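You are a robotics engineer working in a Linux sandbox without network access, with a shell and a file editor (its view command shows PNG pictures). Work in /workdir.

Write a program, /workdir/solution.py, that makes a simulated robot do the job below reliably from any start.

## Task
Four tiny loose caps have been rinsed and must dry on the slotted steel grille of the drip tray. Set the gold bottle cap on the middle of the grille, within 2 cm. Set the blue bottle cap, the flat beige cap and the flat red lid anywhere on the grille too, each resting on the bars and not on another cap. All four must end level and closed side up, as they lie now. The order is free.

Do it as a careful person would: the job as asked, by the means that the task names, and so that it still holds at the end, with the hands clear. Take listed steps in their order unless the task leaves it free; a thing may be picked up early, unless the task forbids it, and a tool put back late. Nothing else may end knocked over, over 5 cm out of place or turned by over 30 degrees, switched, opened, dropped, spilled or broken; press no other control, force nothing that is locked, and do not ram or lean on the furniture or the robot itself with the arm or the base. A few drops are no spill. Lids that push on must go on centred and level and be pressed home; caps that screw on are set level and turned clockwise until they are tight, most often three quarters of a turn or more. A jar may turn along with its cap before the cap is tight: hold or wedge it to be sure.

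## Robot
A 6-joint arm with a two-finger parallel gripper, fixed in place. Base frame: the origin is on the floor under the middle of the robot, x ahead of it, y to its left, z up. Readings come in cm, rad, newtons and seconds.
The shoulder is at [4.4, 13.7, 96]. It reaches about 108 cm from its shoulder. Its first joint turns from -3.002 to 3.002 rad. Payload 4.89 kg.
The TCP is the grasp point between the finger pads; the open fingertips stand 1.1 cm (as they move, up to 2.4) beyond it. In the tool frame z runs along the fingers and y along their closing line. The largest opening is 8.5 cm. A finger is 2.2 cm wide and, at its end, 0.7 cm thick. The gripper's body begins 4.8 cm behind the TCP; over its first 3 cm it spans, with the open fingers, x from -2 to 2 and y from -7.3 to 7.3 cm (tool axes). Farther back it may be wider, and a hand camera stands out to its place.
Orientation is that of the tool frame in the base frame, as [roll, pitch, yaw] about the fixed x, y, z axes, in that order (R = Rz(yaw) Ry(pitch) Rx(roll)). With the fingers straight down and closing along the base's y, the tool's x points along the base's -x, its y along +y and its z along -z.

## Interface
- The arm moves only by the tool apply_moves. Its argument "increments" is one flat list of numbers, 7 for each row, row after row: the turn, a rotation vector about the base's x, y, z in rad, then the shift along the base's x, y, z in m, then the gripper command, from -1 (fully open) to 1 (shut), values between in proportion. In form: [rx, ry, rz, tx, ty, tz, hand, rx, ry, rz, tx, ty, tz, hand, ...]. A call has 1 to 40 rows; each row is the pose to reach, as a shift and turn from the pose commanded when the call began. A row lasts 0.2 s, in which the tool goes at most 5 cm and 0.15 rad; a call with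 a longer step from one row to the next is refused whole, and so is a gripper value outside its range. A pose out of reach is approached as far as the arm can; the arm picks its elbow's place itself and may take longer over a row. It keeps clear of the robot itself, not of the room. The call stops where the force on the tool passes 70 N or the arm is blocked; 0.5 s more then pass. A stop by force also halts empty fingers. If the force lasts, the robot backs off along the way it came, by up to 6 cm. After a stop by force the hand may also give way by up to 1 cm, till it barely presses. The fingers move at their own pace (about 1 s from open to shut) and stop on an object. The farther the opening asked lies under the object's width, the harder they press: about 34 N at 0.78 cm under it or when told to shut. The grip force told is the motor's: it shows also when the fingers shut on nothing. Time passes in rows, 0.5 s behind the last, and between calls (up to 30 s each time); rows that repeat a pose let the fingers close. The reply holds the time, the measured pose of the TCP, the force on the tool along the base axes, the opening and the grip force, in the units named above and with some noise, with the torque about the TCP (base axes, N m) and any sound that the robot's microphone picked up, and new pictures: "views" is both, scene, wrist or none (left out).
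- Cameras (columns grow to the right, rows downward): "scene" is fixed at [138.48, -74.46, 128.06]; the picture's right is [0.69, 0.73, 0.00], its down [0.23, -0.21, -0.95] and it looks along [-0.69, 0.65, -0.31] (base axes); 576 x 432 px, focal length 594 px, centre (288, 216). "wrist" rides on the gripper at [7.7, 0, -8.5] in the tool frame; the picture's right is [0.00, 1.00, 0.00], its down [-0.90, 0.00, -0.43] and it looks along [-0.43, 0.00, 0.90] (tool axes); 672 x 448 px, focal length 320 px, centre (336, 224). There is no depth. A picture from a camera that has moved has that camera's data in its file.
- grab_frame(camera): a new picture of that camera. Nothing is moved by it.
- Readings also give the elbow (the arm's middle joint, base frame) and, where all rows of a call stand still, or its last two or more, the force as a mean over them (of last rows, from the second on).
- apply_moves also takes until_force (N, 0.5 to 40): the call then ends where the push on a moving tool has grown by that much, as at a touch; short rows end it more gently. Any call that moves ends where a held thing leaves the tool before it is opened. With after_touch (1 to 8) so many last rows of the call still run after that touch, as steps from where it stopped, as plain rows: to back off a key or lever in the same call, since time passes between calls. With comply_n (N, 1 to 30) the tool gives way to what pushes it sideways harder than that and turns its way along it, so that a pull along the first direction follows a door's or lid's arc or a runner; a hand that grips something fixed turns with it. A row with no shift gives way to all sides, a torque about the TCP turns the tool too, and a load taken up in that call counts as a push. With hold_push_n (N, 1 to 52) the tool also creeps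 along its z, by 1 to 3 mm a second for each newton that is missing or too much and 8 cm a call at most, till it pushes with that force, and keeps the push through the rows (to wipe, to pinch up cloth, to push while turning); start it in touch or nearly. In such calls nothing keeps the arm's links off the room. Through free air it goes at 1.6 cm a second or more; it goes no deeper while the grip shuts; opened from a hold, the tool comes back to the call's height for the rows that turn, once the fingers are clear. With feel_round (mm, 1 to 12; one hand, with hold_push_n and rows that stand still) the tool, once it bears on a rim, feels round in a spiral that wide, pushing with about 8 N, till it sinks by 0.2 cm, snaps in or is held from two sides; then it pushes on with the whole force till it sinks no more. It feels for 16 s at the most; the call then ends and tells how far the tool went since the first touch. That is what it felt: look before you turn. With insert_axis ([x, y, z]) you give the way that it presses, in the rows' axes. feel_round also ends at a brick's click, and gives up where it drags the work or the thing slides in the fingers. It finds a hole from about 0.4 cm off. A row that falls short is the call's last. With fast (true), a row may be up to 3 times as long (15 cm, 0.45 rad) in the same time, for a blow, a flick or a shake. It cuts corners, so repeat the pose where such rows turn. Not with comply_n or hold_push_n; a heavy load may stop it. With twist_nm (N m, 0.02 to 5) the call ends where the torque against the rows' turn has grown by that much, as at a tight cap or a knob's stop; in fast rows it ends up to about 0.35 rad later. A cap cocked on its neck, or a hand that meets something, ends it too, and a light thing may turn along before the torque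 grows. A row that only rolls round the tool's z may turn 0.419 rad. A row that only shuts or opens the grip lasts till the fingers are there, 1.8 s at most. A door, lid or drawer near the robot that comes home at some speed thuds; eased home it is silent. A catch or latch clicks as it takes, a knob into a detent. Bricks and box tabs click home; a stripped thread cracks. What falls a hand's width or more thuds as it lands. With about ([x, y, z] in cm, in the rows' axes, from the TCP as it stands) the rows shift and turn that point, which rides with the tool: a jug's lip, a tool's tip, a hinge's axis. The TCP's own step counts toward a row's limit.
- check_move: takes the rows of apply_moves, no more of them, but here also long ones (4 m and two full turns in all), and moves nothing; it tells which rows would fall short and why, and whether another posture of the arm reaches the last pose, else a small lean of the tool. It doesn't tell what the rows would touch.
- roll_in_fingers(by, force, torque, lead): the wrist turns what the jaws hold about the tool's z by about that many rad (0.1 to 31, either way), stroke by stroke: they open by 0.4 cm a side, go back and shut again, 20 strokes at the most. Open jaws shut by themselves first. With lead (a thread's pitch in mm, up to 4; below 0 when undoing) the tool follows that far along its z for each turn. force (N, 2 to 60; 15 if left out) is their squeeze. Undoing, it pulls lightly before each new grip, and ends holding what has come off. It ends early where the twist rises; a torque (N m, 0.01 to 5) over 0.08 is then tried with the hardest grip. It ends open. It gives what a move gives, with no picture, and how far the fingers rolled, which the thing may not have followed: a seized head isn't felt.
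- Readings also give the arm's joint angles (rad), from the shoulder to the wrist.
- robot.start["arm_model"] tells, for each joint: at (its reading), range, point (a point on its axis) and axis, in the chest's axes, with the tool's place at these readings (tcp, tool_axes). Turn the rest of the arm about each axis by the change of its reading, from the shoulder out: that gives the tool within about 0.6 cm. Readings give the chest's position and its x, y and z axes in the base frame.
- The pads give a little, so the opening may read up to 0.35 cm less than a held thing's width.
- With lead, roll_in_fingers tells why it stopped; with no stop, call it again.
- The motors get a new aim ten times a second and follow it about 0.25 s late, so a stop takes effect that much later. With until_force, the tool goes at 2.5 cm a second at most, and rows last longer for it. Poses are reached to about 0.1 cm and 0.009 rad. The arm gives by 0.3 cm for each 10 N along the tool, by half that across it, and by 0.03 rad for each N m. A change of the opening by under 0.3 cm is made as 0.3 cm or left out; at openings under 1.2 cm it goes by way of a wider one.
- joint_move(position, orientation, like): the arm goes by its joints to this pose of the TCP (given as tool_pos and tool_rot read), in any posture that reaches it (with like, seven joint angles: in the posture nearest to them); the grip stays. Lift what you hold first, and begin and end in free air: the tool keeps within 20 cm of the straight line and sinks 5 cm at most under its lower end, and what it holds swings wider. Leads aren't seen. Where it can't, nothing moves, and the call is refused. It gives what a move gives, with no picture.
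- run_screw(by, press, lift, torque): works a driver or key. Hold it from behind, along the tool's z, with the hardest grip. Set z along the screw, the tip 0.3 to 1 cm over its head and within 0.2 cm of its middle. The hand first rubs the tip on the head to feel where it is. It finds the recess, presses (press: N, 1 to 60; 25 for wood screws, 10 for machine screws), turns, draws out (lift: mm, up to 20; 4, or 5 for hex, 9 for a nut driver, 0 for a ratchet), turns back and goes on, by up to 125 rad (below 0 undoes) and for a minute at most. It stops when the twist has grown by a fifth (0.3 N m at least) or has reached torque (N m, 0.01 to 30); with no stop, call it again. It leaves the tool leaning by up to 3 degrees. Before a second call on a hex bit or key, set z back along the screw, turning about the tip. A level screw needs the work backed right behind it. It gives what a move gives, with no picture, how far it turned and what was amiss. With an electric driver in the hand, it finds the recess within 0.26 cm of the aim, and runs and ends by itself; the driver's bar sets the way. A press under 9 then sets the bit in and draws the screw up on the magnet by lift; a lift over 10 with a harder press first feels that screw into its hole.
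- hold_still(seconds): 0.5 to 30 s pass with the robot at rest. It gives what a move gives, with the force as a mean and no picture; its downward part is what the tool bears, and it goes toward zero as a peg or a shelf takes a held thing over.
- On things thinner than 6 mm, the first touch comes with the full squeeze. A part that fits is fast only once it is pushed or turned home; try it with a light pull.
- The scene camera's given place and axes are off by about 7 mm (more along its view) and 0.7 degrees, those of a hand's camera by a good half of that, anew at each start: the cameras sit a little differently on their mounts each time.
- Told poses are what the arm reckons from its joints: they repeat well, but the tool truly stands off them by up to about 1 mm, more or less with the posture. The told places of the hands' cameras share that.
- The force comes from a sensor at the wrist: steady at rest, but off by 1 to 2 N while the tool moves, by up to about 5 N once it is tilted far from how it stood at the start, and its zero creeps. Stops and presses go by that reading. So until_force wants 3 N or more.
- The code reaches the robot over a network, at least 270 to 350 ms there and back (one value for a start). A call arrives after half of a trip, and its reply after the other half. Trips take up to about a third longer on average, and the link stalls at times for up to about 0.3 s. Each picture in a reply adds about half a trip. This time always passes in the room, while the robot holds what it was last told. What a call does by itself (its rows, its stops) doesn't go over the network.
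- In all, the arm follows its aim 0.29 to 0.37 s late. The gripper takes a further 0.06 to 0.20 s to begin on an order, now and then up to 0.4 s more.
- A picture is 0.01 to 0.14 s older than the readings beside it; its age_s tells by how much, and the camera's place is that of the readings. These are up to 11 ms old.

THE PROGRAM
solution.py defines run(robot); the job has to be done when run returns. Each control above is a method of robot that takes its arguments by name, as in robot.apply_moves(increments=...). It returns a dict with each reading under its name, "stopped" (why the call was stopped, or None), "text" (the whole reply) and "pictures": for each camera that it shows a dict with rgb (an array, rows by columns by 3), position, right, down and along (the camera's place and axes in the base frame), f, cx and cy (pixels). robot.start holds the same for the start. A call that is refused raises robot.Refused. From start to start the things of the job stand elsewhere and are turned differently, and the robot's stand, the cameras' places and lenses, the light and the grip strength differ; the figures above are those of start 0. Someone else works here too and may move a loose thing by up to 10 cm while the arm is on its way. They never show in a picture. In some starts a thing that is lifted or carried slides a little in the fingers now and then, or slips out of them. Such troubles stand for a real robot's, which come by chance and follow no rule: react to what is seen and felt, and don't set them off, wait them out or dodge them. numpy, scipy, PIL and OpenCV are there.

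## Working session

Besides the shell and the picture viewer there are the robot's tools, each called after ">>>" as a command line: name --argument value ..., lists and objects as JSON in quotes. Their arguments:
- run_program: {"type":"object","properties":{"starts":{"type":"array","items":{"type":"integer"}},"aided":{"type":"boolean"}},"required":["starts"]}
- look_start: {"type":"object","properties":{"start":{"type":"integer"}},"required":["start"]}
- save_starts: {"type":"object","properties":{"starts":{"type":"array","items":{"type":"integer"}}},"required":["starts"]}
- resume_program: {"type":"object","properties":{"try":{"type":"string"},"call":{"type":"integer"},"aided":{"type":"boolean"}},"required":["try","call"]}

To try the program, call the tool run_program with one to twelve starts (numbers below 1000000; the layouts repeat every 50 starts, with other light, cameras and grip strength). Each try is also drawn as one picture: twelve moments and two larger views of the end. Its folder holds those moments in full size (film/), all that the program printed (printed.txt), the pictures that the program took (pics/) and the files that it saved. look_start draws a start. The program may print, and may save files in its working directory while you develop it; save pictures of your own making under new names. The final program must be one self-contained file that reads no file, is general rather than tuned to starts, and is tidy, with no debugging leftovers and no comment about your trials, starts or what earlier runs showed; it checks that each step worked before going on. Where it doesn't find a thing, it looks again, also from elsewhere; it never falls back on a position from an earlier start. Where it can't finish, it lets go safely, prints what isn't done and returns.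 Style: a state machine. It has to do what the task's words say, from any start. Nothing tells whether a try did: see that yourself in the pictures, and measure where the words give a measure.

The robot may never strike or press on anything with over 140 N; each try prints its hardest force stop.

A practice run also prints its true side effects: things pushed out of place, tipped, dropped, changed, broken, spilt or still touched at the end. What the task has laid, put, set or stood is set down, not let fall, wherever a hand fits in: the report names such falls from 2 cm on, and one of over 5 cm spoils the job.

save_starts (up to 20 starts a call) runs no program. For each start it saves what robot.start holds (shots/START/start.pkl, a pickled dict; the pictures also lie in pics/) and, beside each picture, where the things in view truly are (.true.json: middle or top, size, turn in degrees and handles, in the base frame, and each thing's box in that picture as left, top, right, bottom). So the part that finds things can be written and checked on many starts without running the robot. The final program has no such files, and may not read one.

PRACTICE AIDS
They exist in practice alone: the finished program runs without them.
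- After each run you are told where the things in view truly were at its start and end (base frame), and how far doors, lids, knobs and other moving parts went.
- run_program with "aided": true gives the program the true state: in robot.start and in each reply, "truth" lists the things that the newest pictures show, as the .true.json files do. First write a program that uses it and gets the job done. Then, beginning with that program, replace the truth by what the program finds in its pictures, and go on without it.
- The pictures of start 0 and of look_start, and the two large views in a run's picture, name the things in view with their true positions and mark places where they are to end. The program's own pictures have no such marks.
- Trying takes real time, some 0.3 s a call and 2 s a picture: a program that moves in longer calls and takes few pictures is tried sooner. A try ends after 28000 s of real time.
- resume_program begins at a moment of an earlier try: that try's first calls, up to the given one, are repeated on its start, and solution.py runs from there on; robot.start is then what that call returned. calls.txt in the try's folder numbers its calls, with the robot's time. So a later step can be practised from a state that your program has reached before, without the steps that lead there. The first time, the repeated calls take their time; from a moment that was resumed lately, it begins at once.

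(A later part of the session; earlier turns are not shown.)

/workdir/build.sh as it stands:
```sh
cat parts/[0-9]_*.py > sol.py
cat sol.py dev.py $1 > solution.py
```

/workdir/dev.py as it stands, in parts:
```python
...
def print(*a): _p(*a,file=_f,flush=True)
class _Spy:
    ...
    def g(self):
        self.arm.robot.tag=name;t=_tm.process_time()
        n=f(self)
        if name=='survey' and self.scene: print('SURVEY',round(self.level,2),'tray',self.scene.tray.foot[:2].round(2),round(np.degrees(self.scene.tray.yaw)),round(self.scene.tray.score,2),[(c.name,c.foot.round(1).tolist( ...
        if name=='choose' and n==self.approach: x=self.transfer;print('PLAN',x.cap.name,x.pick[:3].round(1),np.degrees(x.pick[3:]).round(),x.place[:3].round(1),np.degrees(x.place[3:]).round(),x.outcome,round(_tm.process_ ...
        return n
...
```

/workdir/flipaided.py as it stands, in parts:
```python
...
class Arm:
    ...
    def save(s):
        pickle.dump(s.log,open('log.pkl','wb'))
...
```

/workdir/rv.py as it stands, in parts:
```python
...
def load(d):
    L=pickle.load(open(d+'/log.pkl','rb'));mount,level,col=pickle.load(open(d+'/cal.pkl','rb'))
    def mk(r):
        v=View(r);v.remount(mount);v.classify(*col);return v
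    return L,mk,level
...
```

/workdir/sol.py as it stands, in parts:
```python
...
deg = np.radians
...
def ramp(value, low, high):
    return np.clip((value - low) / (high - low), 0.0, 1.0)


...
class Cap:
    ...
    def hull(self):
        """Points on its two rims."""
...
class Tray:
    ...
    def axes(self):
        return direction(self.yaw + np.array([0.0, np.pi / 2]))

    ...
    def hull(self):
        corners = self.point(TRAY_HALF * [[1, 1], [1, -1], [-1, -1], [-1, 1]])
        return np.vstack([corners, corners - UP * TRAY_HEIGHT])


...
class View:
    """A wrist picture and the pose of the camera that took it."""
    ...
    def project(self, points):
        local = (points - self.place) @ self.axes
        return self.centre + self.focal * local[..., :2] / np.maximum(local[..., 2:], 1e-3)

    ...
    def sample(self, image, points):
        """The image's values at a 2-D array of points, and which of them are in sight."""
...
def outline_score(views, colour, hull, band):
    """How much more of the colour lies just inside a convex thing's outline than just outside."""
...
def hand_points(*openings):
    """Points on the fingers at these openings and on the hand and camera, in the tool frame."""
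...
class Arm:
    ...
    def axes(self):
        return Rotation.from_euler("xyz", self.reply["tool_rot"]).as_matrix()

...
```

>>> run_program --starts '[101,104,109,112,118,127]' --aided true

```text
start 101: the program ran to its end; ended at 317 s after 102 calls; force stops 0; side effects: none; picture: runs/021_start101/film.png
truly, at the start (base frame, cm): olive oil bottle cap middle [71.0, 17.0, 94.1], turned -90.0 degrees; drip tray middle [92.6, 1.3, 94.8], turned 144.0 degrees; seasoned salt jar cap middle [71.0, -22.0, 93.6], turned -90.0 degrees; white wine vinegar bottle cap middle [71.0, -9.0, 94.0], turned -90.0 degrees; curry powder jar lid middle [71.0, 4.0, 93.7], turned -90.0 degrees
truly, at the end (base frame, cm): olive oil bottle cap middle [92.7, 1.4, 97.8], turned -103.0 degrees; drip tray middle [92.6, 1.3, 94.8], turned 144.0 degrees; seasoned salt jar cap middle [84.2, 2.4, 97.3], turned -68.0 degrees; white wine vinegar bottle cap middle [98.6, -3.1, 97.7], turned -84.0 degrees; curry powder jar lid middle [89.3, 8.8, 97.4], turned -88.0 degrees

start 104: the program ran to its end; ended at 336 s after 102 calls; force stops 0; side effects: none; picture: runs/021_start104/film.png
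truly, at the start (base frame, cm): olive oil bottle cap middle [66.0, 12.0, 94.1], turned -90.0 degrees; drip tray middle [91.0, -17.0, 94.8], turned 73.0 degrees; seasoned salt jar cap middle [66.0, -27.0, 93.6], turned -90.0 degrees; white wine vinegar bottle cap middle [66.0, -14.0, 94.0], turned -90.0 degrees; curry powder jar lid middle [66.0, -1.0, 93.7], turned -90.0 degrees
truly, at the end (base frame, cm): olive oil bottle cap middle [90.7, -17.2, 97.8], turned -112.0 degrees; drip tray middle [91.0, -17.0, 94.8], turned 73.0 degrees; seasoned salt jar cap middle [89.1, -9.0, 97.3], turned -73.0 degrees; white wine vinegar bottle cap middle [97.0, -11.4, 97.7], turned -83.0 degrees; curry powder jar lid middle [87.6, -27.7, 97.4], turned -108.0 degrees; seasoned salt jar middle [80.0, 23.2, 96.5], turned -28.0 degrees; curry powder jar middle [110.9, -3.1, 98.5], turned -63.0 degrees

start 109: the program ran to its end; ended at 327 s after 102 calls; force stops 0; side effects: none; picture: runs/021_start109/film.png
truly, at the start (base frame, cm): olive oil bottle cap middle [71.0, 12.0, 94.1], turned -90.0 degrees; drip tray middle [94.3, -18.1, 94.8], turned -22.0 degrees; seasoned salt jar cap middle [71.0, -27.0, 93.6], turned -90.0 degrees; white wine vinegar bottle cap middle [71.0, -14.0, 94.0], turned -90.0 degrees; curry powder jar lid middle [71.0, -1.0, 93.7], turned -90.0 degrees
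truly, at the end (base frame, cm): olive oil bottle cap middle [94.5, -18.3, 97.8], turned -112.0 degrees; drip tray middle [94.3, -18.1, 94.8], turned -22.0 degrees; seasoned salt jar cap middle [86.3, -19.0, 97.3], turned -81.0 degrees; white wine vinegar bottle cap middle [103.1, -21.7, 97.7], turned -90.0 degrees; curry powder jar lid middle [89.2, -11.8, 97.4], turned -98.0 degrees; curry powder jar middle [101.7, 2.5, 98.5], turned -110.0 degrees

start 112: the program ran to its end; ended at 332 s after 102 calls; force stops 0; side effects: none; picture: runs/021_start112/film.png
truly, at the start (base frame, cm): olive oil bottle cap middle [66.0, 17.0, 94.1], turned -90.0 degrees; drip tray middle [107.4, -8.3, 94.8], turned 47.0 degrees; seasoned salt jar cap middle [66.0, -22.0, 93.6], turned -90.0 degrees; white wine vinegar bottle cap middle [66.0, -9.0, 94.0], turned -90.0 degrees; curry powder jar lid middle [66.0, 4.0, 93.7], turned -90.0 degrees
truly, at the end (base frame, cm): olive oil bottle cap middle [107.7, -8.5, 97.8], turned -111.0 degrees; drip tray middle [107.4, -8.3, 94.8], turned 47.0 degrees; seasoned salt jar cap middle [97.2, -14.1, 97.3], turned -79.0 degrees; white wine vinegar bottle cap middle [109.4, -0.2, 97.7], turned -82.0 degrees; curry powder jar lid middle [103.1, -19.2, 97.4], turned -105.0 degrees; ramekin middle [92.0, -35.0, 95.3], turned -90.0 degrees
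truly, parts that move: kitchen scale tare button slides from 0 (shut) to 2 (open) mm: -0 at the start, -0 to -0 on the way, -0 at the end

start 118: the program ran to its end; ended at 322 s after 102 calls; force stops 0; side effects: none; picture: runs/021_start118/film.png
truly, at the start (base frame, cm): olive oil bottle cap middle [71.0, 17.0, 94.1], turned -90.0 degrees; drip tray middle [97.5, -5.7, 94.8], turned -87.0 degrees; seasoned salt jar cap middle [71.0, -22.0, 93.6], turned -90.0 degrees; white wine vinegar bottle cap middle [71.0, -9.0, 94.0], turned -90.0 degrees; curry powder jar lid middle [71.0, 4.0, 93.7], turned -90.0 degrees
truly, at the end (base frame, cm): olive oil bottle cap middle [97.1, -5.9, 97.8], turned -108.0 degrees; drip tray middle [97.5, -5.7, 94.8], turned -87.0 degrees; seasoned salt jar cap middle [93.5, 1.2, 97.3], turned -70.0 degrees; white wine vinegar bottle cap middle [101.4, 1.6, 97.7], turned -92.0 degrees; curry powder jar lid middle [98.4, -16.9, 97.4], turned -104.0 degrees

start 127: the program ran to its end; ended at 329 s after 102 calls; force stops 0; side effects: none; picture: runs/021_start127/film.png
truly, at the start (base frame, cm): olive oil bottle cap middle [66.0, 17.0, 94.1], turned -90.0 degrees; drip tray middle [104.3, -7.3, 94.8], turned -39.0 degrees; seasoned salt jar cap middle [66.0, -22.0, 93.6], turned -90.0 degrees; white wine vinegar bottle cap middle [66.0, -9.0, 94.0], turned -90.0 degrees; curry powder jar lid middle [66.0, 4.0, 93.7], turned -90.0 degrees
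truly, at the end (base frame, cm): olive oil bottle cap middle [104.6, -7.5, 97.8], turned -151.0 degrees; drip tray middle [104.3, -7.3, 94.8], turned -39.0 degrees; seasoned salt jar cap middle [96.0, -0.6, 97.3], turned -70.0 degrees; white wine vinegar bottle cap middle [102.8, -0.9, 97.7], turned -82.0 degrees; curry powder jar lid middle [97.7, -7.2, 97.4], turned -98.0 degrees; ramekin middle [92.0, -35.0, 95.3], turned -90.0 degrees; seasoned salt jar middle [93.5, 19.6, 96.5], turned -62.0 degrees
truly, parts that move: kitchen scale tare button slides from 0 (shut) to 2 (open) mm: -0 at the start, -0 to -0 on the way, -0 at the end
```

```bash
cd /workdir; grep -h "PLAN\|Trouble\|HIDE\|All four\|Not done" runs/021_start127/trace.txt | cut -c1-160; grep -c "Trouble" runs/021_*/trace.txt; grep -h SURVEY runs/021_start127/trace.txt | cut -c1-260; sh build.sh; cp sol.py solution.py; grep -n "truth\|open(\|pickle" solution.py; python -c "import solution"
```

```text
HIDE
PLAN gold [65.9 16.5 96. ] [64. 30.] [104.2  -7.6  99.7] [ 4. 30.] set on the grille 0.1
PLAN blue [65.7 -9.1 96. ] [-1. 25.] [102.6  -1.1  99.7] [ 7. 25.] set on the grille 0.3
PLAN red [66.   3.9 95.9] [12. 20.] [97.7 -7.2 99.6] [ 4. 20.] set on the grille 0.2
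PLAN beige [ 65.9 -22.   96. ] [-12.  20.] [95.9 -0.6 99.7] [ 8. 20.] set on the grille 0.2
HIDE
All four caps lie closed side up on the grille, the gold one in the middle.
runs/021_start101/trace.txt:0
runs/021_start104/trace.txt:0
runs/021_start109/trace.txt:0
runs/021_start112/trace.txt:0
runs/021_start118/trace.txt:0
runs/021_start127/trace.txt:0
SURVEY 93.04 tray [104.63  -7.56] 141 0.56 [('blue', [66.0, -9.1, 93.0], None, 0.84), ('beige', [66.0, -22.0, 93.0], None, 0.84), ('red', [66.1, 3.9, 93.0], None, 0.82), ('gold', [66.1, 16.9, 93.0], None, 0.76)]
SURVEY 93.04 tray [104.57  -7.62] 141 0.56 [('red', [66.1, 3.9, 93.0], None, 0.86), ('beige', [66.1, -22.0, 93.0], None, 0.85), ('blue', [66.0, -9.1, 93.0], None, 0.85), ('gold', [104.6, -7.6, 96.7], None, 0.53)]
SURVEY 93.04 tray [104.59  -7.53] 141 0.56 [('red', [66.1, 3.9, 93.0], None, 0.86), ('beige', [66.1, -22.0, 93.0], None, 0.85), ('blue', [102.8, -1.1, 96.7], None, 0.71), ('gold', [104.6, -7.6, 96.7], None, 0.51)]
SURVEY 93.04 tray [104.54  -7.62] 141 0.56 [('beige', [66.1, -22.1, 93.0], None, 0.85), ('blue', [102.8, -1.1, 96.7], None, 0.71), ('red', [97.8, -7.3, 96.7], None, 0.69), ('gold', [104.5, -7.6, 96.7], None, 0.53)]
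SURVEY 93.04 tray [104.6   -7.63] 141 0.56 [('blue', [102.9, -1.1, 96.7], None, 0.72), ('red', [97.8, -7.2, 96.7], None, 0.67), ('beige', [96.1, -0.6, 96.7], None, 0.67), ('gold', [104.5, -7.5, 96.7], None, 0.53)]
```

>>> run_program --starts '[30,31,32,33,34,35,36,37,38,39]' --aided false

```text
start 30: the program ran to its end; ended at 280 s after 90 calls; force stops 0; side effects: none; picture: runs/022_start30/film.png
truly, at the start (base frame, cm): olive oil bottle cap middle [71.0, 7.0, 94.1], turned -90.0 degrees; drip tray middle [107.9, -14.9, 94.8], turned -175.0 degrees; seasoned salt jar cap middle [71.0, -32.0, 93.6], turned -90.0 degrees; white wine vinegar bottle cap middle [71.0, -19.0, 94.0], turned -90.0 degrees; curry powder jar lid middle [71.0, -6.0, 93.7], turned -90.0 degrees; seasoned salt jar middle [83.4, 34.7, 96.5], turned 51.0 degrees
truly, at the end (base frame, cm): olive oil bottle cap middle [108.2, -14.7, 97.8], turned -104.0 degrees; drip tray middle [107.9, -14.9, 94.8], turned -175.0 degrees; seasoned salt jar cap middle [97.2, -15.9, 97.3], turned -73.0 degrees; white wine vinegar bottle cap middle [103.1, -19.3, 97.7], turned -84.0 degrees; curry powder jar lid middle [102.4, -11.4, 97.4], turned -92.0 degrees
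All four caps lie closed side up on the grille, the gold one in the middle.

start 31: the program ran to its end; ended at 274 s after 90 calls; force stops 0; side effects: none; picture: runs/022_start31/film.png
truly, at the start (base frame, cm): olive oil bottle cap middle [66.0, 12.0, 94.1], turned -90.0 degrees; drip tray middle [103.0, -16.4, 94.8], turned 47.0 degrees; seasoned salt jar cap middle [66.0, -27.0, 93.6], turned -90.0 degrees; white wine vinegar bottle cap middle [66.0, -14.0, 94.0], turned -90.0 degrees; curry powder jar lid middle [66.0, -1.0, 93.7], turned -90.0 degrees
truly, at the end (base frame, cm): olive oil bottle cap middle [103.1, -16.5, 97.8], turned -110.0 degrees; drip tray middle [103.0, -16.4, 94.8], turned 47.0 degrees; seasoned salt jar cap middle [92.7, -21.8, 97.3], turned -81.0 degrees; white wine vinegar bottle cap middle [105.2, -8.4, 97.7], turned -81.0 degrees; curry powder jar lid middle [98.5, -27.3, 97.4], turned -106.0 degrees
truly, parts that move: towel drawer slides from 0 (shut) to 380 (open) mm: 0 at the start, 0 to 0 on the way, 0 at the end
All four caps lie closed side up on the grille, the gold one in the middle.

start 32: the program ran to its end; ended at 344 s after 110 calls; force stops 0; side effects: none; picture: runs/022_start32/film.png
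truly, at the start (base frame, cm): olive oil bottle cap middle [61.0, 12.0, 94.1], turned -90.0 degrees; drip tray middle [101.0, -11.5, 94.8], turned -84.0 degrees; seasoned salt jar cap middle [61.0, -27.0, 93.6], turned -90.0 degrees; white wine vinegar bottle cap middle [61.0, -14.0, 94.0], turned -90.0 degrees; curry powder jar lid middle [61.0, -1.0, 93.7], turned -90.0 degrees
truly, at the end (base frame, cm): olive oil bottle cap middle [100.7, -11.8, 97.8], turned -109.0 degrees; drip tray middle [101.0, -11.5, 94.8], turned -84.0 degrees; seasoned salt jar cap middle [97.7, -21.2, 97.3], turned -80.0 degrees; white wine vinegar bottle cap middle [105.6, -18.7, 97.7], turned -86.0 degrees; curry powder jar lid middle [100.0, -4.4, 97.4], turned -97.0 degrees
truly, parts that move: grinder head turns from 0 (shut) to 360 (open) degrees: -0 at the start, -0 to -0 on the way, -0 at the end
Trouble in carry: a move ended early (stopped in row 12: the held thing left the tool; the commanded pose is now the measured one).
All four caps lie closed side up on the grille, the gold one in the middle.

start 33: the program ran to its end; ended at 272 s after 90 calls; force stops 0; side effects: none; picture: runs/022_start33/film.png
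truly, at the start (base frame, cm): olive oil bottle cap middle [61.0, 7.0, 94.1], turned -90.0 degrees; drip tray middle [98.9, -14.4, 94.8], turned -155.0 degrees; seasoned salt jar cap middle [61.0, -32.0, 93.6], turned -90.0 degrees; white wine vinegar bottle cap middle [61.0, -19.0, 94.0], turned -90.0 degrees; curry powder jar lid middle [61.0, -6.0, 93.7], turned -90.0 degrees
truly, at the end (base frame, cm): olive oil bottle cap middle [99.1, -14.3, 97.8], turned -105.0 degrees; drip tray middle [98.9, -14.4, 94.8], turned -154.0 degrees; seasoned salt jar cap middle [87.6, -15.3, 97.3], turned -71.0 degrees; white wine vinegar bottle cap middle [95.6, -20.3, 97.7], turned -83.0 degrees; curry powder jar lid middle [105.7, -11.2, 97.4], turned -90.0 degrees; curry powder jar middle [81.5, 19.2, 98.5], turned 73.0 degrees
truly, parts that move: grinder head turns from 0 (shut) to 360 (open) degrees: -0 at the start, -0 to -0 on the way, -0 at the end; kitchen scale tare button slides from 0 (shut) to 2 (open) mm: -0 at the start, -0 to -0 on the way, -0 at the end
All four caps lie closed side up on the grille, the gold one in the middle.

start 34: the program ran to its end; ended at 269 s after 90 calls; force stops 0; side effects: none; picture: runs/022_start34/film.png
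truly, at the start (base frame, cm): olive oil bottle cap middle [66.0, 7.0, 94.1], turned -90.0 degrees; drip tray middle [88.0, -9.8, 94.8], turned 54.0 degrees; seasoned salt jar cap middle [66.0, -32.0, 93.6], turned -90.0 degrees; white wine vinegar bottle cap middle [66.0, -19.0, 94.0], turned -90.0 degrees; curry powder jar lid middle [66.0, -6.0, 93.7], turned -90.0 degrees; seasoned salt jar middle [79.0, 21.9, 96.5], turned -5.0 degrees; stone ground mustard bottle cap middle [102.7, 21.0, 108.6], turned -92.0 degrees
truly, at the end (base frame, cm): olive oil bottle cap middle [87.6, -9.7, 97.8], turned -102.0 degrees; drip tray middle [88.0, -9.8, 94.8], turned 54.0 degrees; seasoned salt jar cap middle [78.1, -16.3, 97.3], turned -78.0 degrees; white wine vinegar bottle cap middle [92.1, -3.8, 97.7], turned -75.0 degrees; curry powder jar lid middle [84.6, -21.0, 97.4], turned -100.0 degrees; seasoned salt jar middle [79.0, 21.9, 96.5], turned -5.0 degrees
All four caps lie closed side up on the grille, the gold one in the middle.

start 35: the program ran to its end; ended at 332 s after 110 calls; force stops 0; side effects: none; picture: runs/022_start35/film.png
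truly, at the start (base frame, cm): olive oil bottle cap middle [71.0, 17.0, 94.1], turned -90.0 degrees; drip tray middle [97.6, -3.9, 94.8], turned 86.0 degrees; seasoned salt jar cap middle [71.0, -22.0, 93.6], turned -90.0 degrees; white wine vinegar bottle cap middle [71.0, -9.0, 94.0], turned -90.0 degrees; curry powder jar lid middle [71.0, 4.0, 93.7], turned -90.0 degrees
truly, at the end (base frame, cm): olive oil bottle cap middle [92.1, -5.2, 97.8], turned -176.0 degrees; drip tray middle [92.5, -5.1, 94.8], turned 85.0 degrees; seasoned salt jar cap middle [87.7, -15.9, 97.3], turned -82.0 degrees; white wine vinegar bottle cap middle [95.7, -16.5, 97.7], turned -93.0 degrees; curry powder jar lid middle [93.4, 2.1, 97.4], turned -93.0 degrees; curry powder jar middle [90.4, 17.7, 98.5], turned -23.0 degrees
Trouble in carry: a move ended early (stopped in row 14: the held thing left the tool; the commanded pose is now the measured one).
All four caps lie closed side up on the grille, the gold one in the middle.

start 36: the program ran to its end; ended at 270 s after 90 calls; force stops 0; side effects: none; picture: runs/022_start36/film.png
truly, at the start (base frame, cm): olive oil bottle cap middle [71.0, 7.0, 94.1], turned -90.0 degrees; drip tray middle [92.6, -19.9, 94.8], turned -141.0 degrees; seasoned salt jar cap middle [71.0, -32.0, 93.6], turned -90.0 degrees; white wine vinegar bottle cap middle [71.0, -19.0, 94.0], turned -90.0 degrees; curry powder jar lid middle [71.0, -6.0, 93.7], turned -90.0 degrees
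truly, at the end (base frame, cm): olive oil bottle cap middle [92.3, -19.9, 97.8], turned -108.0 degrees; drip tray middle [92.6, -19.9, 94.8], turned -141.0 degrees; seasoned salt jar cap middle [81.4, -23.8, 97.3], turned -82.0 degrees; white wine vinegar bottle cap middle [98.2, -15.3, 97.7], turned -83.0 degrees; curry powder jar lid middle [86.5, -30.0, 97.4], turned -106.0 degrees
All four caps lie closed side up on the grille, the gold one in the middle.

start 37: the program ran to its end; ended at 324 s after 110 calls; force stops 0; side effects: none; picture: runs/022_start37/film.png
truly, at the start (base frame, cm): olive oil bottle cap middle [71.0, 7.0, 94.1], turned -90.0 degrees; drip tray middle [97.5, -20.5, 94.8], turned -65.0 degrees; seasoned salt jar cap middle [71.0, -32.0, 93.6], turned -90.0 degrees; white wine vinegar bottle cap middle [71.0, -19.0, 94.0], turned -90.0 degrees; curry powder jar lid middle [71.0, -6.0, 93.7], turned -90.0 degrees
truly, at the end (base frame, cm): olive oil bottle cap middle [97.4, -20.5, 97.8], turned -107.0 degrees; drip tray middle [97.5, -20.5, 94.8], turned -65.0 degrees; seasoned salt jar cap middle [90.8, -15.4, 97.3], turned -75.0 degrees; white wine vinegar bottle cap middle [100.7, -27.1, 97.7], turned -89.0 degrees; curry powder jar lid middle [98.2, -12.2, 97.4], turned -92.0 degrees
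Trouble in carry: the gold cap is not in the fingers.
All four caps lie closed side up on the grille, the gold one in the middle.

start 38: the program ran to its end; ended at 335 s after 109 calls; force stops 0; side effects: none; picture: runs/022_start38/film.png
truly, at the start (base frame, cm): olive oil bottle cap middle [66.0, 12.0, 94.1], turned -90.0 degrees; drip tray middle [98.5, -4.0, 94.8], turned 146.0 degrees; seasoned salt jar cap middle [66.0, -27.0, 93.6], turned -90.0 degrees; white wine vinegar bottle cap middle [66.0, -14.0, 94.0], turned -90.0 degrees; curry powder jar lid middle [66.0, -1.0, 93.7], turned -90.0 degrees
truly, at the end (base frame, cm): olive oil bottle cap middle [98.7, -4.3, 97.8], turned -104.0 degrees; drip tray middle [98.5, -4.0, 94.8], turned 146.0 degrees; seasoned salt jar cap middle [90.4, -3.6, 97.3], turned -74.0 degrees; white wine vinegar bottle cap middle [104.7, -8.3, 97.7], turned -74.0 degrees; curry powder jar lid middle [94.7, 3.1, 97.4], turned -88.0 degrees
Trouble in lift: a move ended early (stopped in row 2: the held thing left the tool; the commanded pose is now the measured one).
All four caps lie closed side up on the grille, the gold one in the middle.

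start 39: the program ran to its end; ended at 261 s after 90 calls; force stops 0; side effects: none; picture: runs/022_start39/film.png
truly, at the start (base frame, cm): olive oil bottle cap middle [71.0, 12.0, 94.1], turned -90.0 degrees; drip tray middle [96.5, -11.2, 94.8], turned -39.0 degrees; seasoned salt jar cap middle [71.0, -27.0, 93.6], turned -90.0 degrees; white wine vinegar bottle cap middle [71.0, -14.0, 94.0], turned -90.0 degrees; curry powder jar lid middle [71.0, -1.0, 93.7], turned -90.0 degrees
truly, at the end (base frame, cm): olive oil bottle cap middle [96.7, -11.4, 97.8], turned -106.0 degrees; drip tray middle [96.5, -11.2, 94.8], turned -39.0 degrees; seasoned salt jar cap middle [88.6, -9.9, 97.3], turned -75.0 degrees; white wine vinegar bottle cap middle [104.0, -17.1, 97.7], turned -87.0 degrees; curry powder jar lid middle [93.6, -3.5, 97.4], turned -91.0 degrees
All four caps lie closed side up on the grille, the gold one in the middle.
```

```bash
cd /workdir; sed -n 1,45p runs/022_start35/calls.txt | cut -c1-200; ls runs/022_start35 runs/022_start35/film; ls runs/022_start35/pics | head -70 | tr '\n' ' '
```

```text
1 3.6 s apply_moves
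2 7.6 s apply_moves
3 11.8 s apply_moves
4 14.7 s apply_moves
5 17.5 s apply_moves
6 20.1 s apply_moves
7 22.9 s apply_moves
8 25.7 s apply_moves
9 28.3 s apply_moves
10 31.2 s apply_moves
11 44.1 s apply_moves
12 46.5 s apply_moves
13 49.7 s apply_moves
14 52.1 s apply_moves
15 53.5 s apply_moves
16 57.2 s apply_moves
17 59.7 s apply_moves
18 61.6 s apply_moves
19 63.2 s apply_moves
20 65.0 s apply_moves
21 67.2 s apply_moves
22 70.1 s apply_moves
23 72.9 s apply_moves
24 75.5 s apply_moves
25 78.4 s apply_moves
26 81.1 s apply_moves
27 83.7 s apply_moves
28 86.6 s apply_moves
29 94.9 s apply_moves
30 97.9 s apply_moves
31 106.3 s apply_moves
32 108.7 s apply_moves
33 112.1 s apply_moves
34 114.4 s apply_moves
35 115.8 s apply_moves
36 123.8 s apply_moves
37 125.8 s apply_moves
38 129.8 s apply_moves
39 131.8 s apply_moves
40 133.6 s apply_moves
41 135.2 s apply_moves
42 137.6 s apply_moves
43 140.1 s apply_moves
44 143.1 s apply_moves
45 145.8 s apply_moves
runs/022_start35:
calls.txt
film
film.png
pics
printed.txt
solution.py

runs/022_start35/film:
00_0s.png
01_20s.png
02_44s.png
03_63s.png
04_81s.png
05_106s.png
06_140s.png
07_168s.png
08_198s.png
09_240s.png
10_284s.png
11_332s.png
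000_scene.json 000_scene.png 000_wrist.json 000_wrist.png 001_wrist.json 001_wrist.png 002_wrist.json 002_wrist.png 004_wrist.json 004_wrist.png 005_wrist.json 005_wrist.png 007_wrist.json 007_wrist.png 008_wrist.json 008_wrist.png 010_wrist.json 010_wrist.png 011_wrist.json 011_wrist.png 013_wrist.json 013_wrist.png 014_wrist.json 014_wrist.png 016_wrist.json 016_wrist.png 018_wrist.json 018_wrist.png 019_wrist.json 019_wrist.png 023_wrist.json 023_wrist.png 030_wrist.json 030_wrist.png 031_wrist.json 031_wrist.png 033_wrist.json 033_wrist.png 034_wrist.json 034_wrist.png 036_wrist.json 036_wrist.png 037_wrist.json 037_wrist.png 039_wrist.json 039_wrist.png 040_wrist.json 040_wrist.png 042_wrist.json 042_wrist.png 044_wrist.json 044_wrist.png 045_wrist.json 045_wrist.png 047_wrist.json 047_wrist.png 048_wrist.json 048_wrist.png 052_wrist.json 052_wrist.png 061_wrist.json 061_wrist.png 063_wrist.json 063_wrist.png 064_wrist.json 064_wrist.png 065_wrist.json 065_wrist.png 067_wrist.json 067_wrist.png 
```

View /workdir/runs/022_start35/film.png

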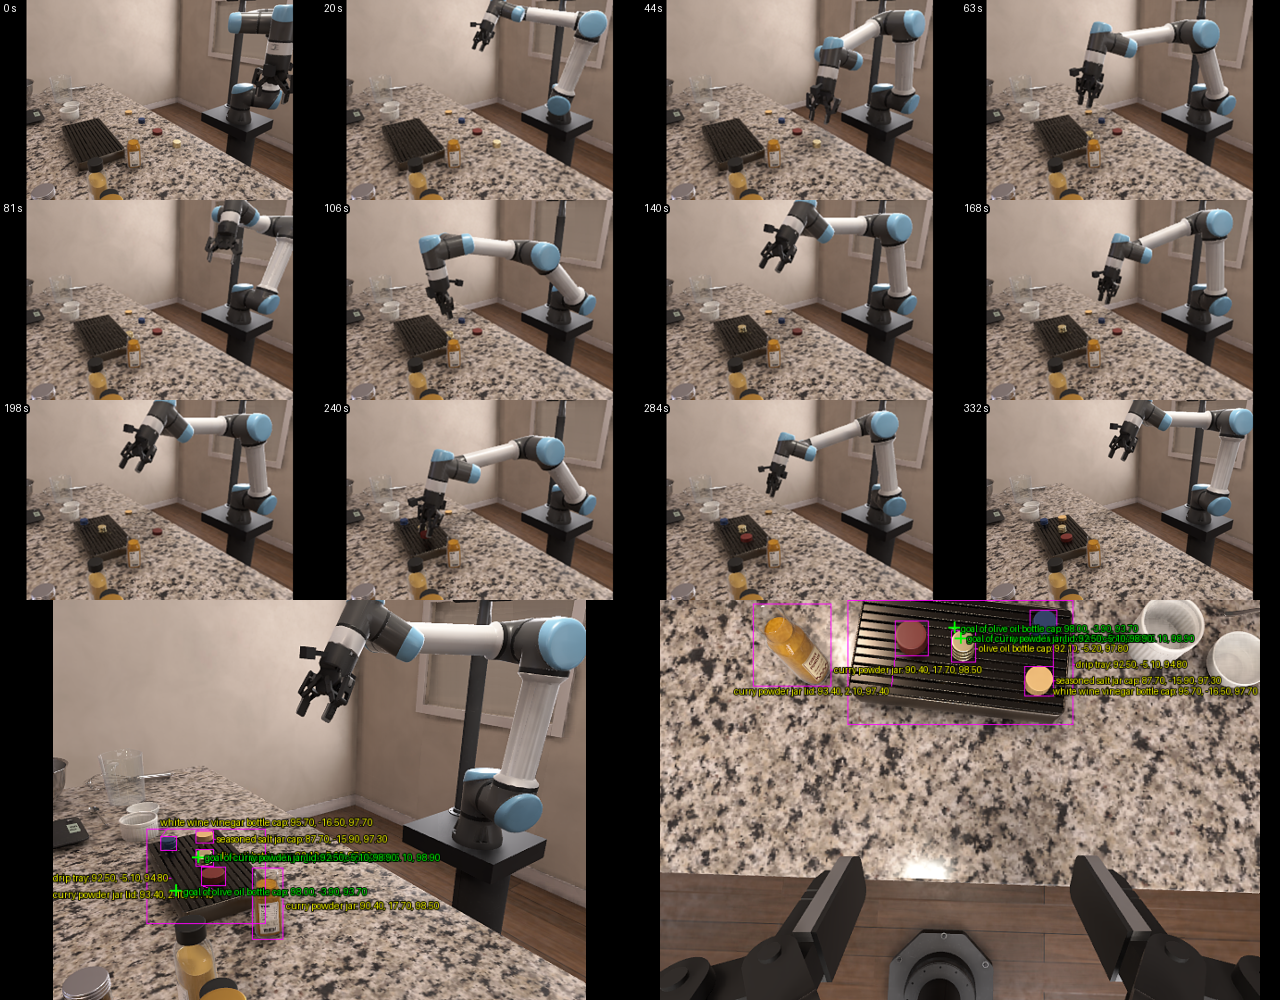

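```bash
cd /workdir; grep -B4 -A4 "MOVED drip tray" runs/01[2-9]_*/trace.txt runs/02*/trace.txt | cut -c1-230 | head -90
```

```text
runs/015_start77/trace.txt-      16 carry 56.1 [92.33, -0.02, 101.17] F [0.4, -0.8, -0.1] w 4.03 0.0  
runs/015_start77/trace.txt-DROP gold at inset -2.2
runs/015_start77/trace.txt-Trouble in carry: a move ended early (test drop).
runs/015_start77/trace.txt-      17 retreat 58.5 [92.31, -0.0, 101.17] F [0.6, -0.5, 0.4] w 4.54 0.0  
runs/015_start77/trace.txt:   MOVED drip tray [105.9, -10.4, 94.8] [106.8, -12.1, 94.8] 0
runs/015_start77/trace.txt-      18 retreat 60.2 [91.55, -0.08, 104.14] F [0.8, -1.1, -0.5] w 4.54 0.2  
runs/015_start77/trace.txt-      19 retreat 61.8 [90.2, -0.42, 110.18] F [0.8, -0.8, 0.0] w 4.54 0.0  
runs/015_start77/trace.txt-      20 retreat 63.5 [86.71, -0.96, 123.94] F [0.7, -0.7, -0.7] w 4.54 0.0  
runs/015_start77/trace.txt-      21 survey 65.5 [83.99, 6.04, 124.09] F [0.9, -1.6, 0.0] w 8.51 0.1  
--
runs/020_start115/trace.txt-      13 grasp 53.2 [70.61, 11.81, 95.9] F [-0.9, -0.3, 0.1] w 5.32 0.0  
runs/020_start115/trace.txt-      14 grasp 55.9 [70.62, 11.81, 95.9] F [-0.8, -0.3, 0.3] w 3.31 23.2  
runs/020_start115/trace.txt-      15 lift 57.3 [70.61, 11.82, 97.38] F [-0.5, -0.8, -1.1] w 3.31 22.5  
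runs/020_start115/trace.txt-      16 carry 62.1 [93.82, -9.01, 101.12] F [0.0, 0.3, -1.1] w 3.99 0.0  
runs/020_start115/trace.txt:   MOVED drip tray [103.4, -13.6, 94.8] [100.2, -17.5, 94.8] 0
runs/020_start115/trace.txt-DROP gold at inset 1.1
runs/020_start115/trace.txt-Trouble in carry: a move ended early (test drop).
runs/020_start115/trace.txt-      17 retreat 64.1 [93.81, -9.01, 101.12] F [-0.2, 0.3, -0.6] w 4.52 0.0  
runs/020_start115/trace.txt-      18 retreat 65.9 [93.08, -9.08, 104.13] F [0.0, -0.1, 0.8] w 4.52 0.1  
```

```bash
cd /workdir; python - <<'E'
from PIL import Image
import json
d='runs/022_start35/'
ims=[Image.open(d+f'pics/{n}_wrist.png').convert('RGB') for n in('014','016','018','019','023','030')]
W=Image.new('RGB',(672*2,448*3))
for i,m in enumerate(ims): W.paste(m,(672*(i%2),448*(i//2)))
W.save('o.png')
for n in('014','016','018','019','023','030'): print(n,open(d+f'pics/{n}_wrist.json').read()[:300].replace('\n',''))
E
```

```text
014 {"position": [65.99, -5.95, 135.24], "right": [0.0425, -0.9991, -0.004], "down": [-0.9926, -0.0417, -0.114], "along": [0.1138, 0.0089, -0.9934], "f": 320.3, "cx": 336.0, "cy": 224.0, "age_s": 0.081}
016 {"position": [73.48, 18.03, 115.32], "right": [0.3789, -0.9255, 0.0048], "down": [-0.9213, -0.3766, 0.0971], "along": [-0.0881, -0.0412, -0.9953], "f": 320.3, "cx": 336.0, "cy": 224.0, "age_s": 0.093}
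018 {"position": [74.31, 18.39, 110.4], "right": [0.3866, -0.9223, 0.0051], "down": [-0.9181, -0.3844, 0.0959], "along": [-0.0864, -0.0418, -0.9954], "f": 320.3, "cx": 336.0, "cy": 224.0, "age_s": 0.089}
019 {"position": [74.82, 18.59, 106.34], "right": [0.3868, -0.9222, 0.0004], "down": [-0.9185, -0.3852, 0.0896], "along": [-0.0824, -0.035, -0.996], "f": 320.3, "cx": 336.0, "cy": 224.0, "age_s": 0.082}
023 {"position": [89.88, 2.38, 111.56], "right": [0.2093, -0.9778, 0.0021], "down": [-0.9735, -0.2081, 0.0945], "along": [-0.0921, -0.0218, -0.9956], "f": 320.3, "cx": 336.0, "cy": 224.0, "age_s": 0.102}
030 {"position": [84.49, 6.12, 135.47], "right": [0.1631, -0.9866, -0.0016], "down": [-0.9556, -0.1575, -0.249], "along": [0.2455, 0.0421, -0.9685], "f": 320.3, "cx": 336.0, "cy": 224.0, "age_s": 0.108}
```

View /workdir/o.png

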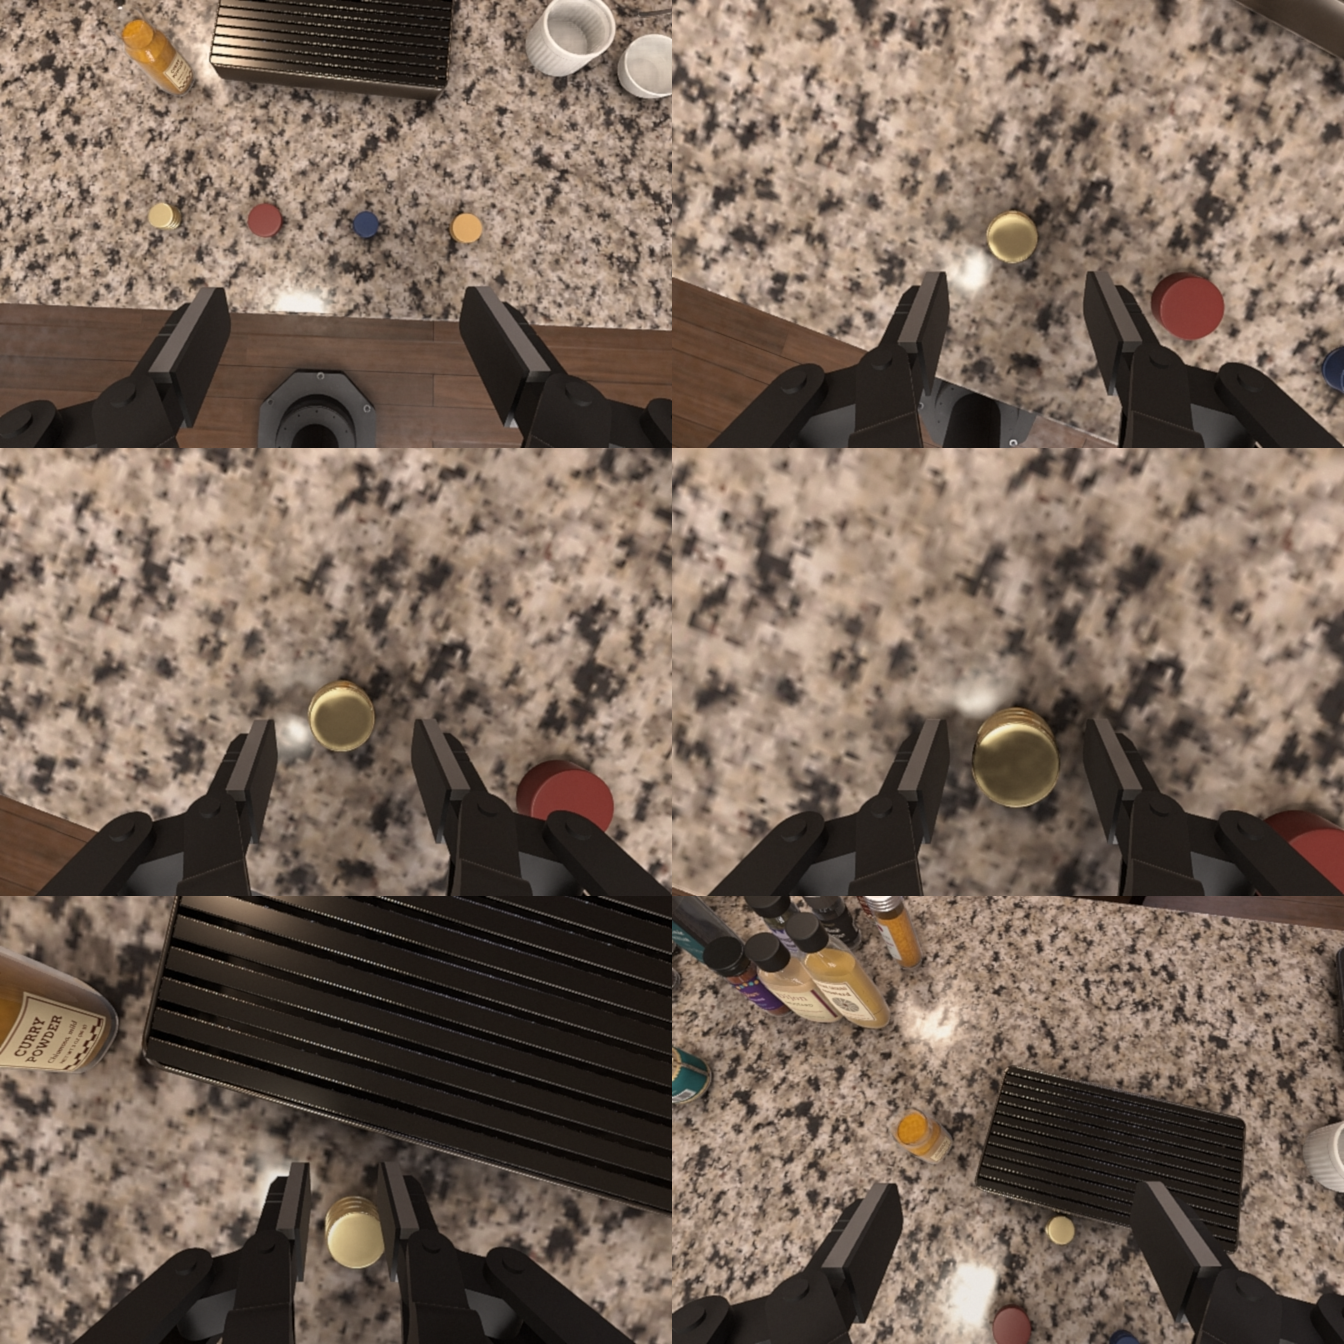

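```bash
cd /workdir; cat > t24.py <<'E'
import json,glob,sys,numpy as np,cv2
from PIL import Image
from sol import *
def pic(f):
    j=json.load(open(f[:-4]+'.json'));j['rgb']=np.array(Image.open(f).convert('RGB'))
    return View({'pictures':{'wrist':j},'gripper_width':8.5})
if __name__=='__main__':
    for n in('014','023','030'):
        v=pic(f'runs/022_start35/pics/{n}_wrist.png');g=v.grey
        v.maps['tray']=ramp(g.astype(np.float32)/np.median(pic('runs/022_start35/pics/014_wrist.png').grey),.6,.35)
        best=max(((outline_score([v],'tray',Tray(np.array([x,-3.9-(97.6-x)*.235,93.]),deg(86)).hull(),1.),x) for x in np.arange(90,100,.1)))
        print(n,'tray x',round(best[1],1),'score',round(float(best[0]),2))
    v=pic('runs/022_start35/pics/023_wrist.png')
    R=v.axes@np.array([[0,1,0],[-.9,0,-.43],[-.43,0,.9]]);tcp=v.place-R@[7.7,0,-8.5]
    print('tcp',tcp.round(1),'lowest point of the hand',(tcp+hand_points(2.7,4.5)@R.T)[:,2].min().round(1),'grille 96.7')
E
python t24.py; cat > t25.py <<'E'
from t24 import *
import re
# args: batch, then a file with the end lines
rows=[]
for d,P in json.load(open(sys.argv[1])).items():
    fs=sorted(glob.glob(f'runs/{d}/pics/*_wrist.png'))[-8:];V=[pic(f) for f in fs];r=[]
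    for p in P:
        p=np.array(p,float);c=[]
        for v in V:
            q=v.project(p)
            if v.sample(v.grey,p[None,None])[1].all() and 25<q[0]<647 and 25<q[1]<400: c.append((np.linalg.norm(v.place-p),q,v))
        c.sort(key=lambda t:t[0])
        for _,q,v in (c+c)[:2]:
            r.append(cv2.resize(cv2.getRectSubPix(v.rgb,(50,50),tuple(q)),(140,140),interpolation=cv2.INTER_CUBIC))
    im=np.ascontiguousarray(np.hstack(r));cv2.putText(im,d[-2:],(2,14),0,.5,(0,255,0),1);rows.append(im)
Image.fromarray(np.vstack(rows)).save('o.png')
E
cat > ends22.json <<'E'
{"022_start30":[[108.2,-14.7,97.8],[97.2,-15.9,97.3],[103.1,-19.3,97.7],[102.4,-11.4,97.4]],
"022_start31":[[103.1,-16.5,97.8],[92.7,-21.8,97.3],[105.2,-8.4,97.7],[98.5,-27.3,97.4]],
"022_start32":[[100.7,-11.8,97.8],[97.7,-21.2,97.3],[105.6,-18.7,97.7],[100.0,-4.4,97.4]],
"022_start33":[[99.1,-14.3,97.8],[87.6,-15.3,97.3],[95.6,-20.3,97.7],[105.7,-11.2,97.4]],
"022_start34":[[87.6,-9.7,97.8],[78.1,-16.3,97.3],[92.1,-3.8,97.7],[84.6,-21.0,97.4]],
"022_start35":[[92.1,-5.2,97.8],[87.7,-15.9,97.3],[95.7,-16.5,97.7],[93.4,2.1,97.4]],
"022_start36":[[92.3,-19.9,97.8],[81.4,-23.8,97.3],[98.2,-15.3,97.7],[86.5,-30.0,97.4]],
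"022_start37":[[97.4,-20.5,97.8],[90.8,-15.4,97.3],[100.7,-27.1,97.7],[98.2,-12.2,97.4]],
"022_start38":[[98.7,-4.3,97.8],[90.4,-3.6,97.3],[104.7,-8.3,97.7],[94.7,3.1,97.4]],
"022_start39":[[96.7,-11.4,97.8],[88.6,-9.9,97.3],[104.0,-17.1,97.7],[93.6,-3.5,97.4]]}
E
python t25.py ends22.json
```

```text
014 tray x 97.9 score 0.49
023 tray x 96.5 score 0.36
030 tray x 92.0 score 0.64
tcp [ 85.7   1.5 101. ] lowest point of the hand 98.4 grille 96.7
```

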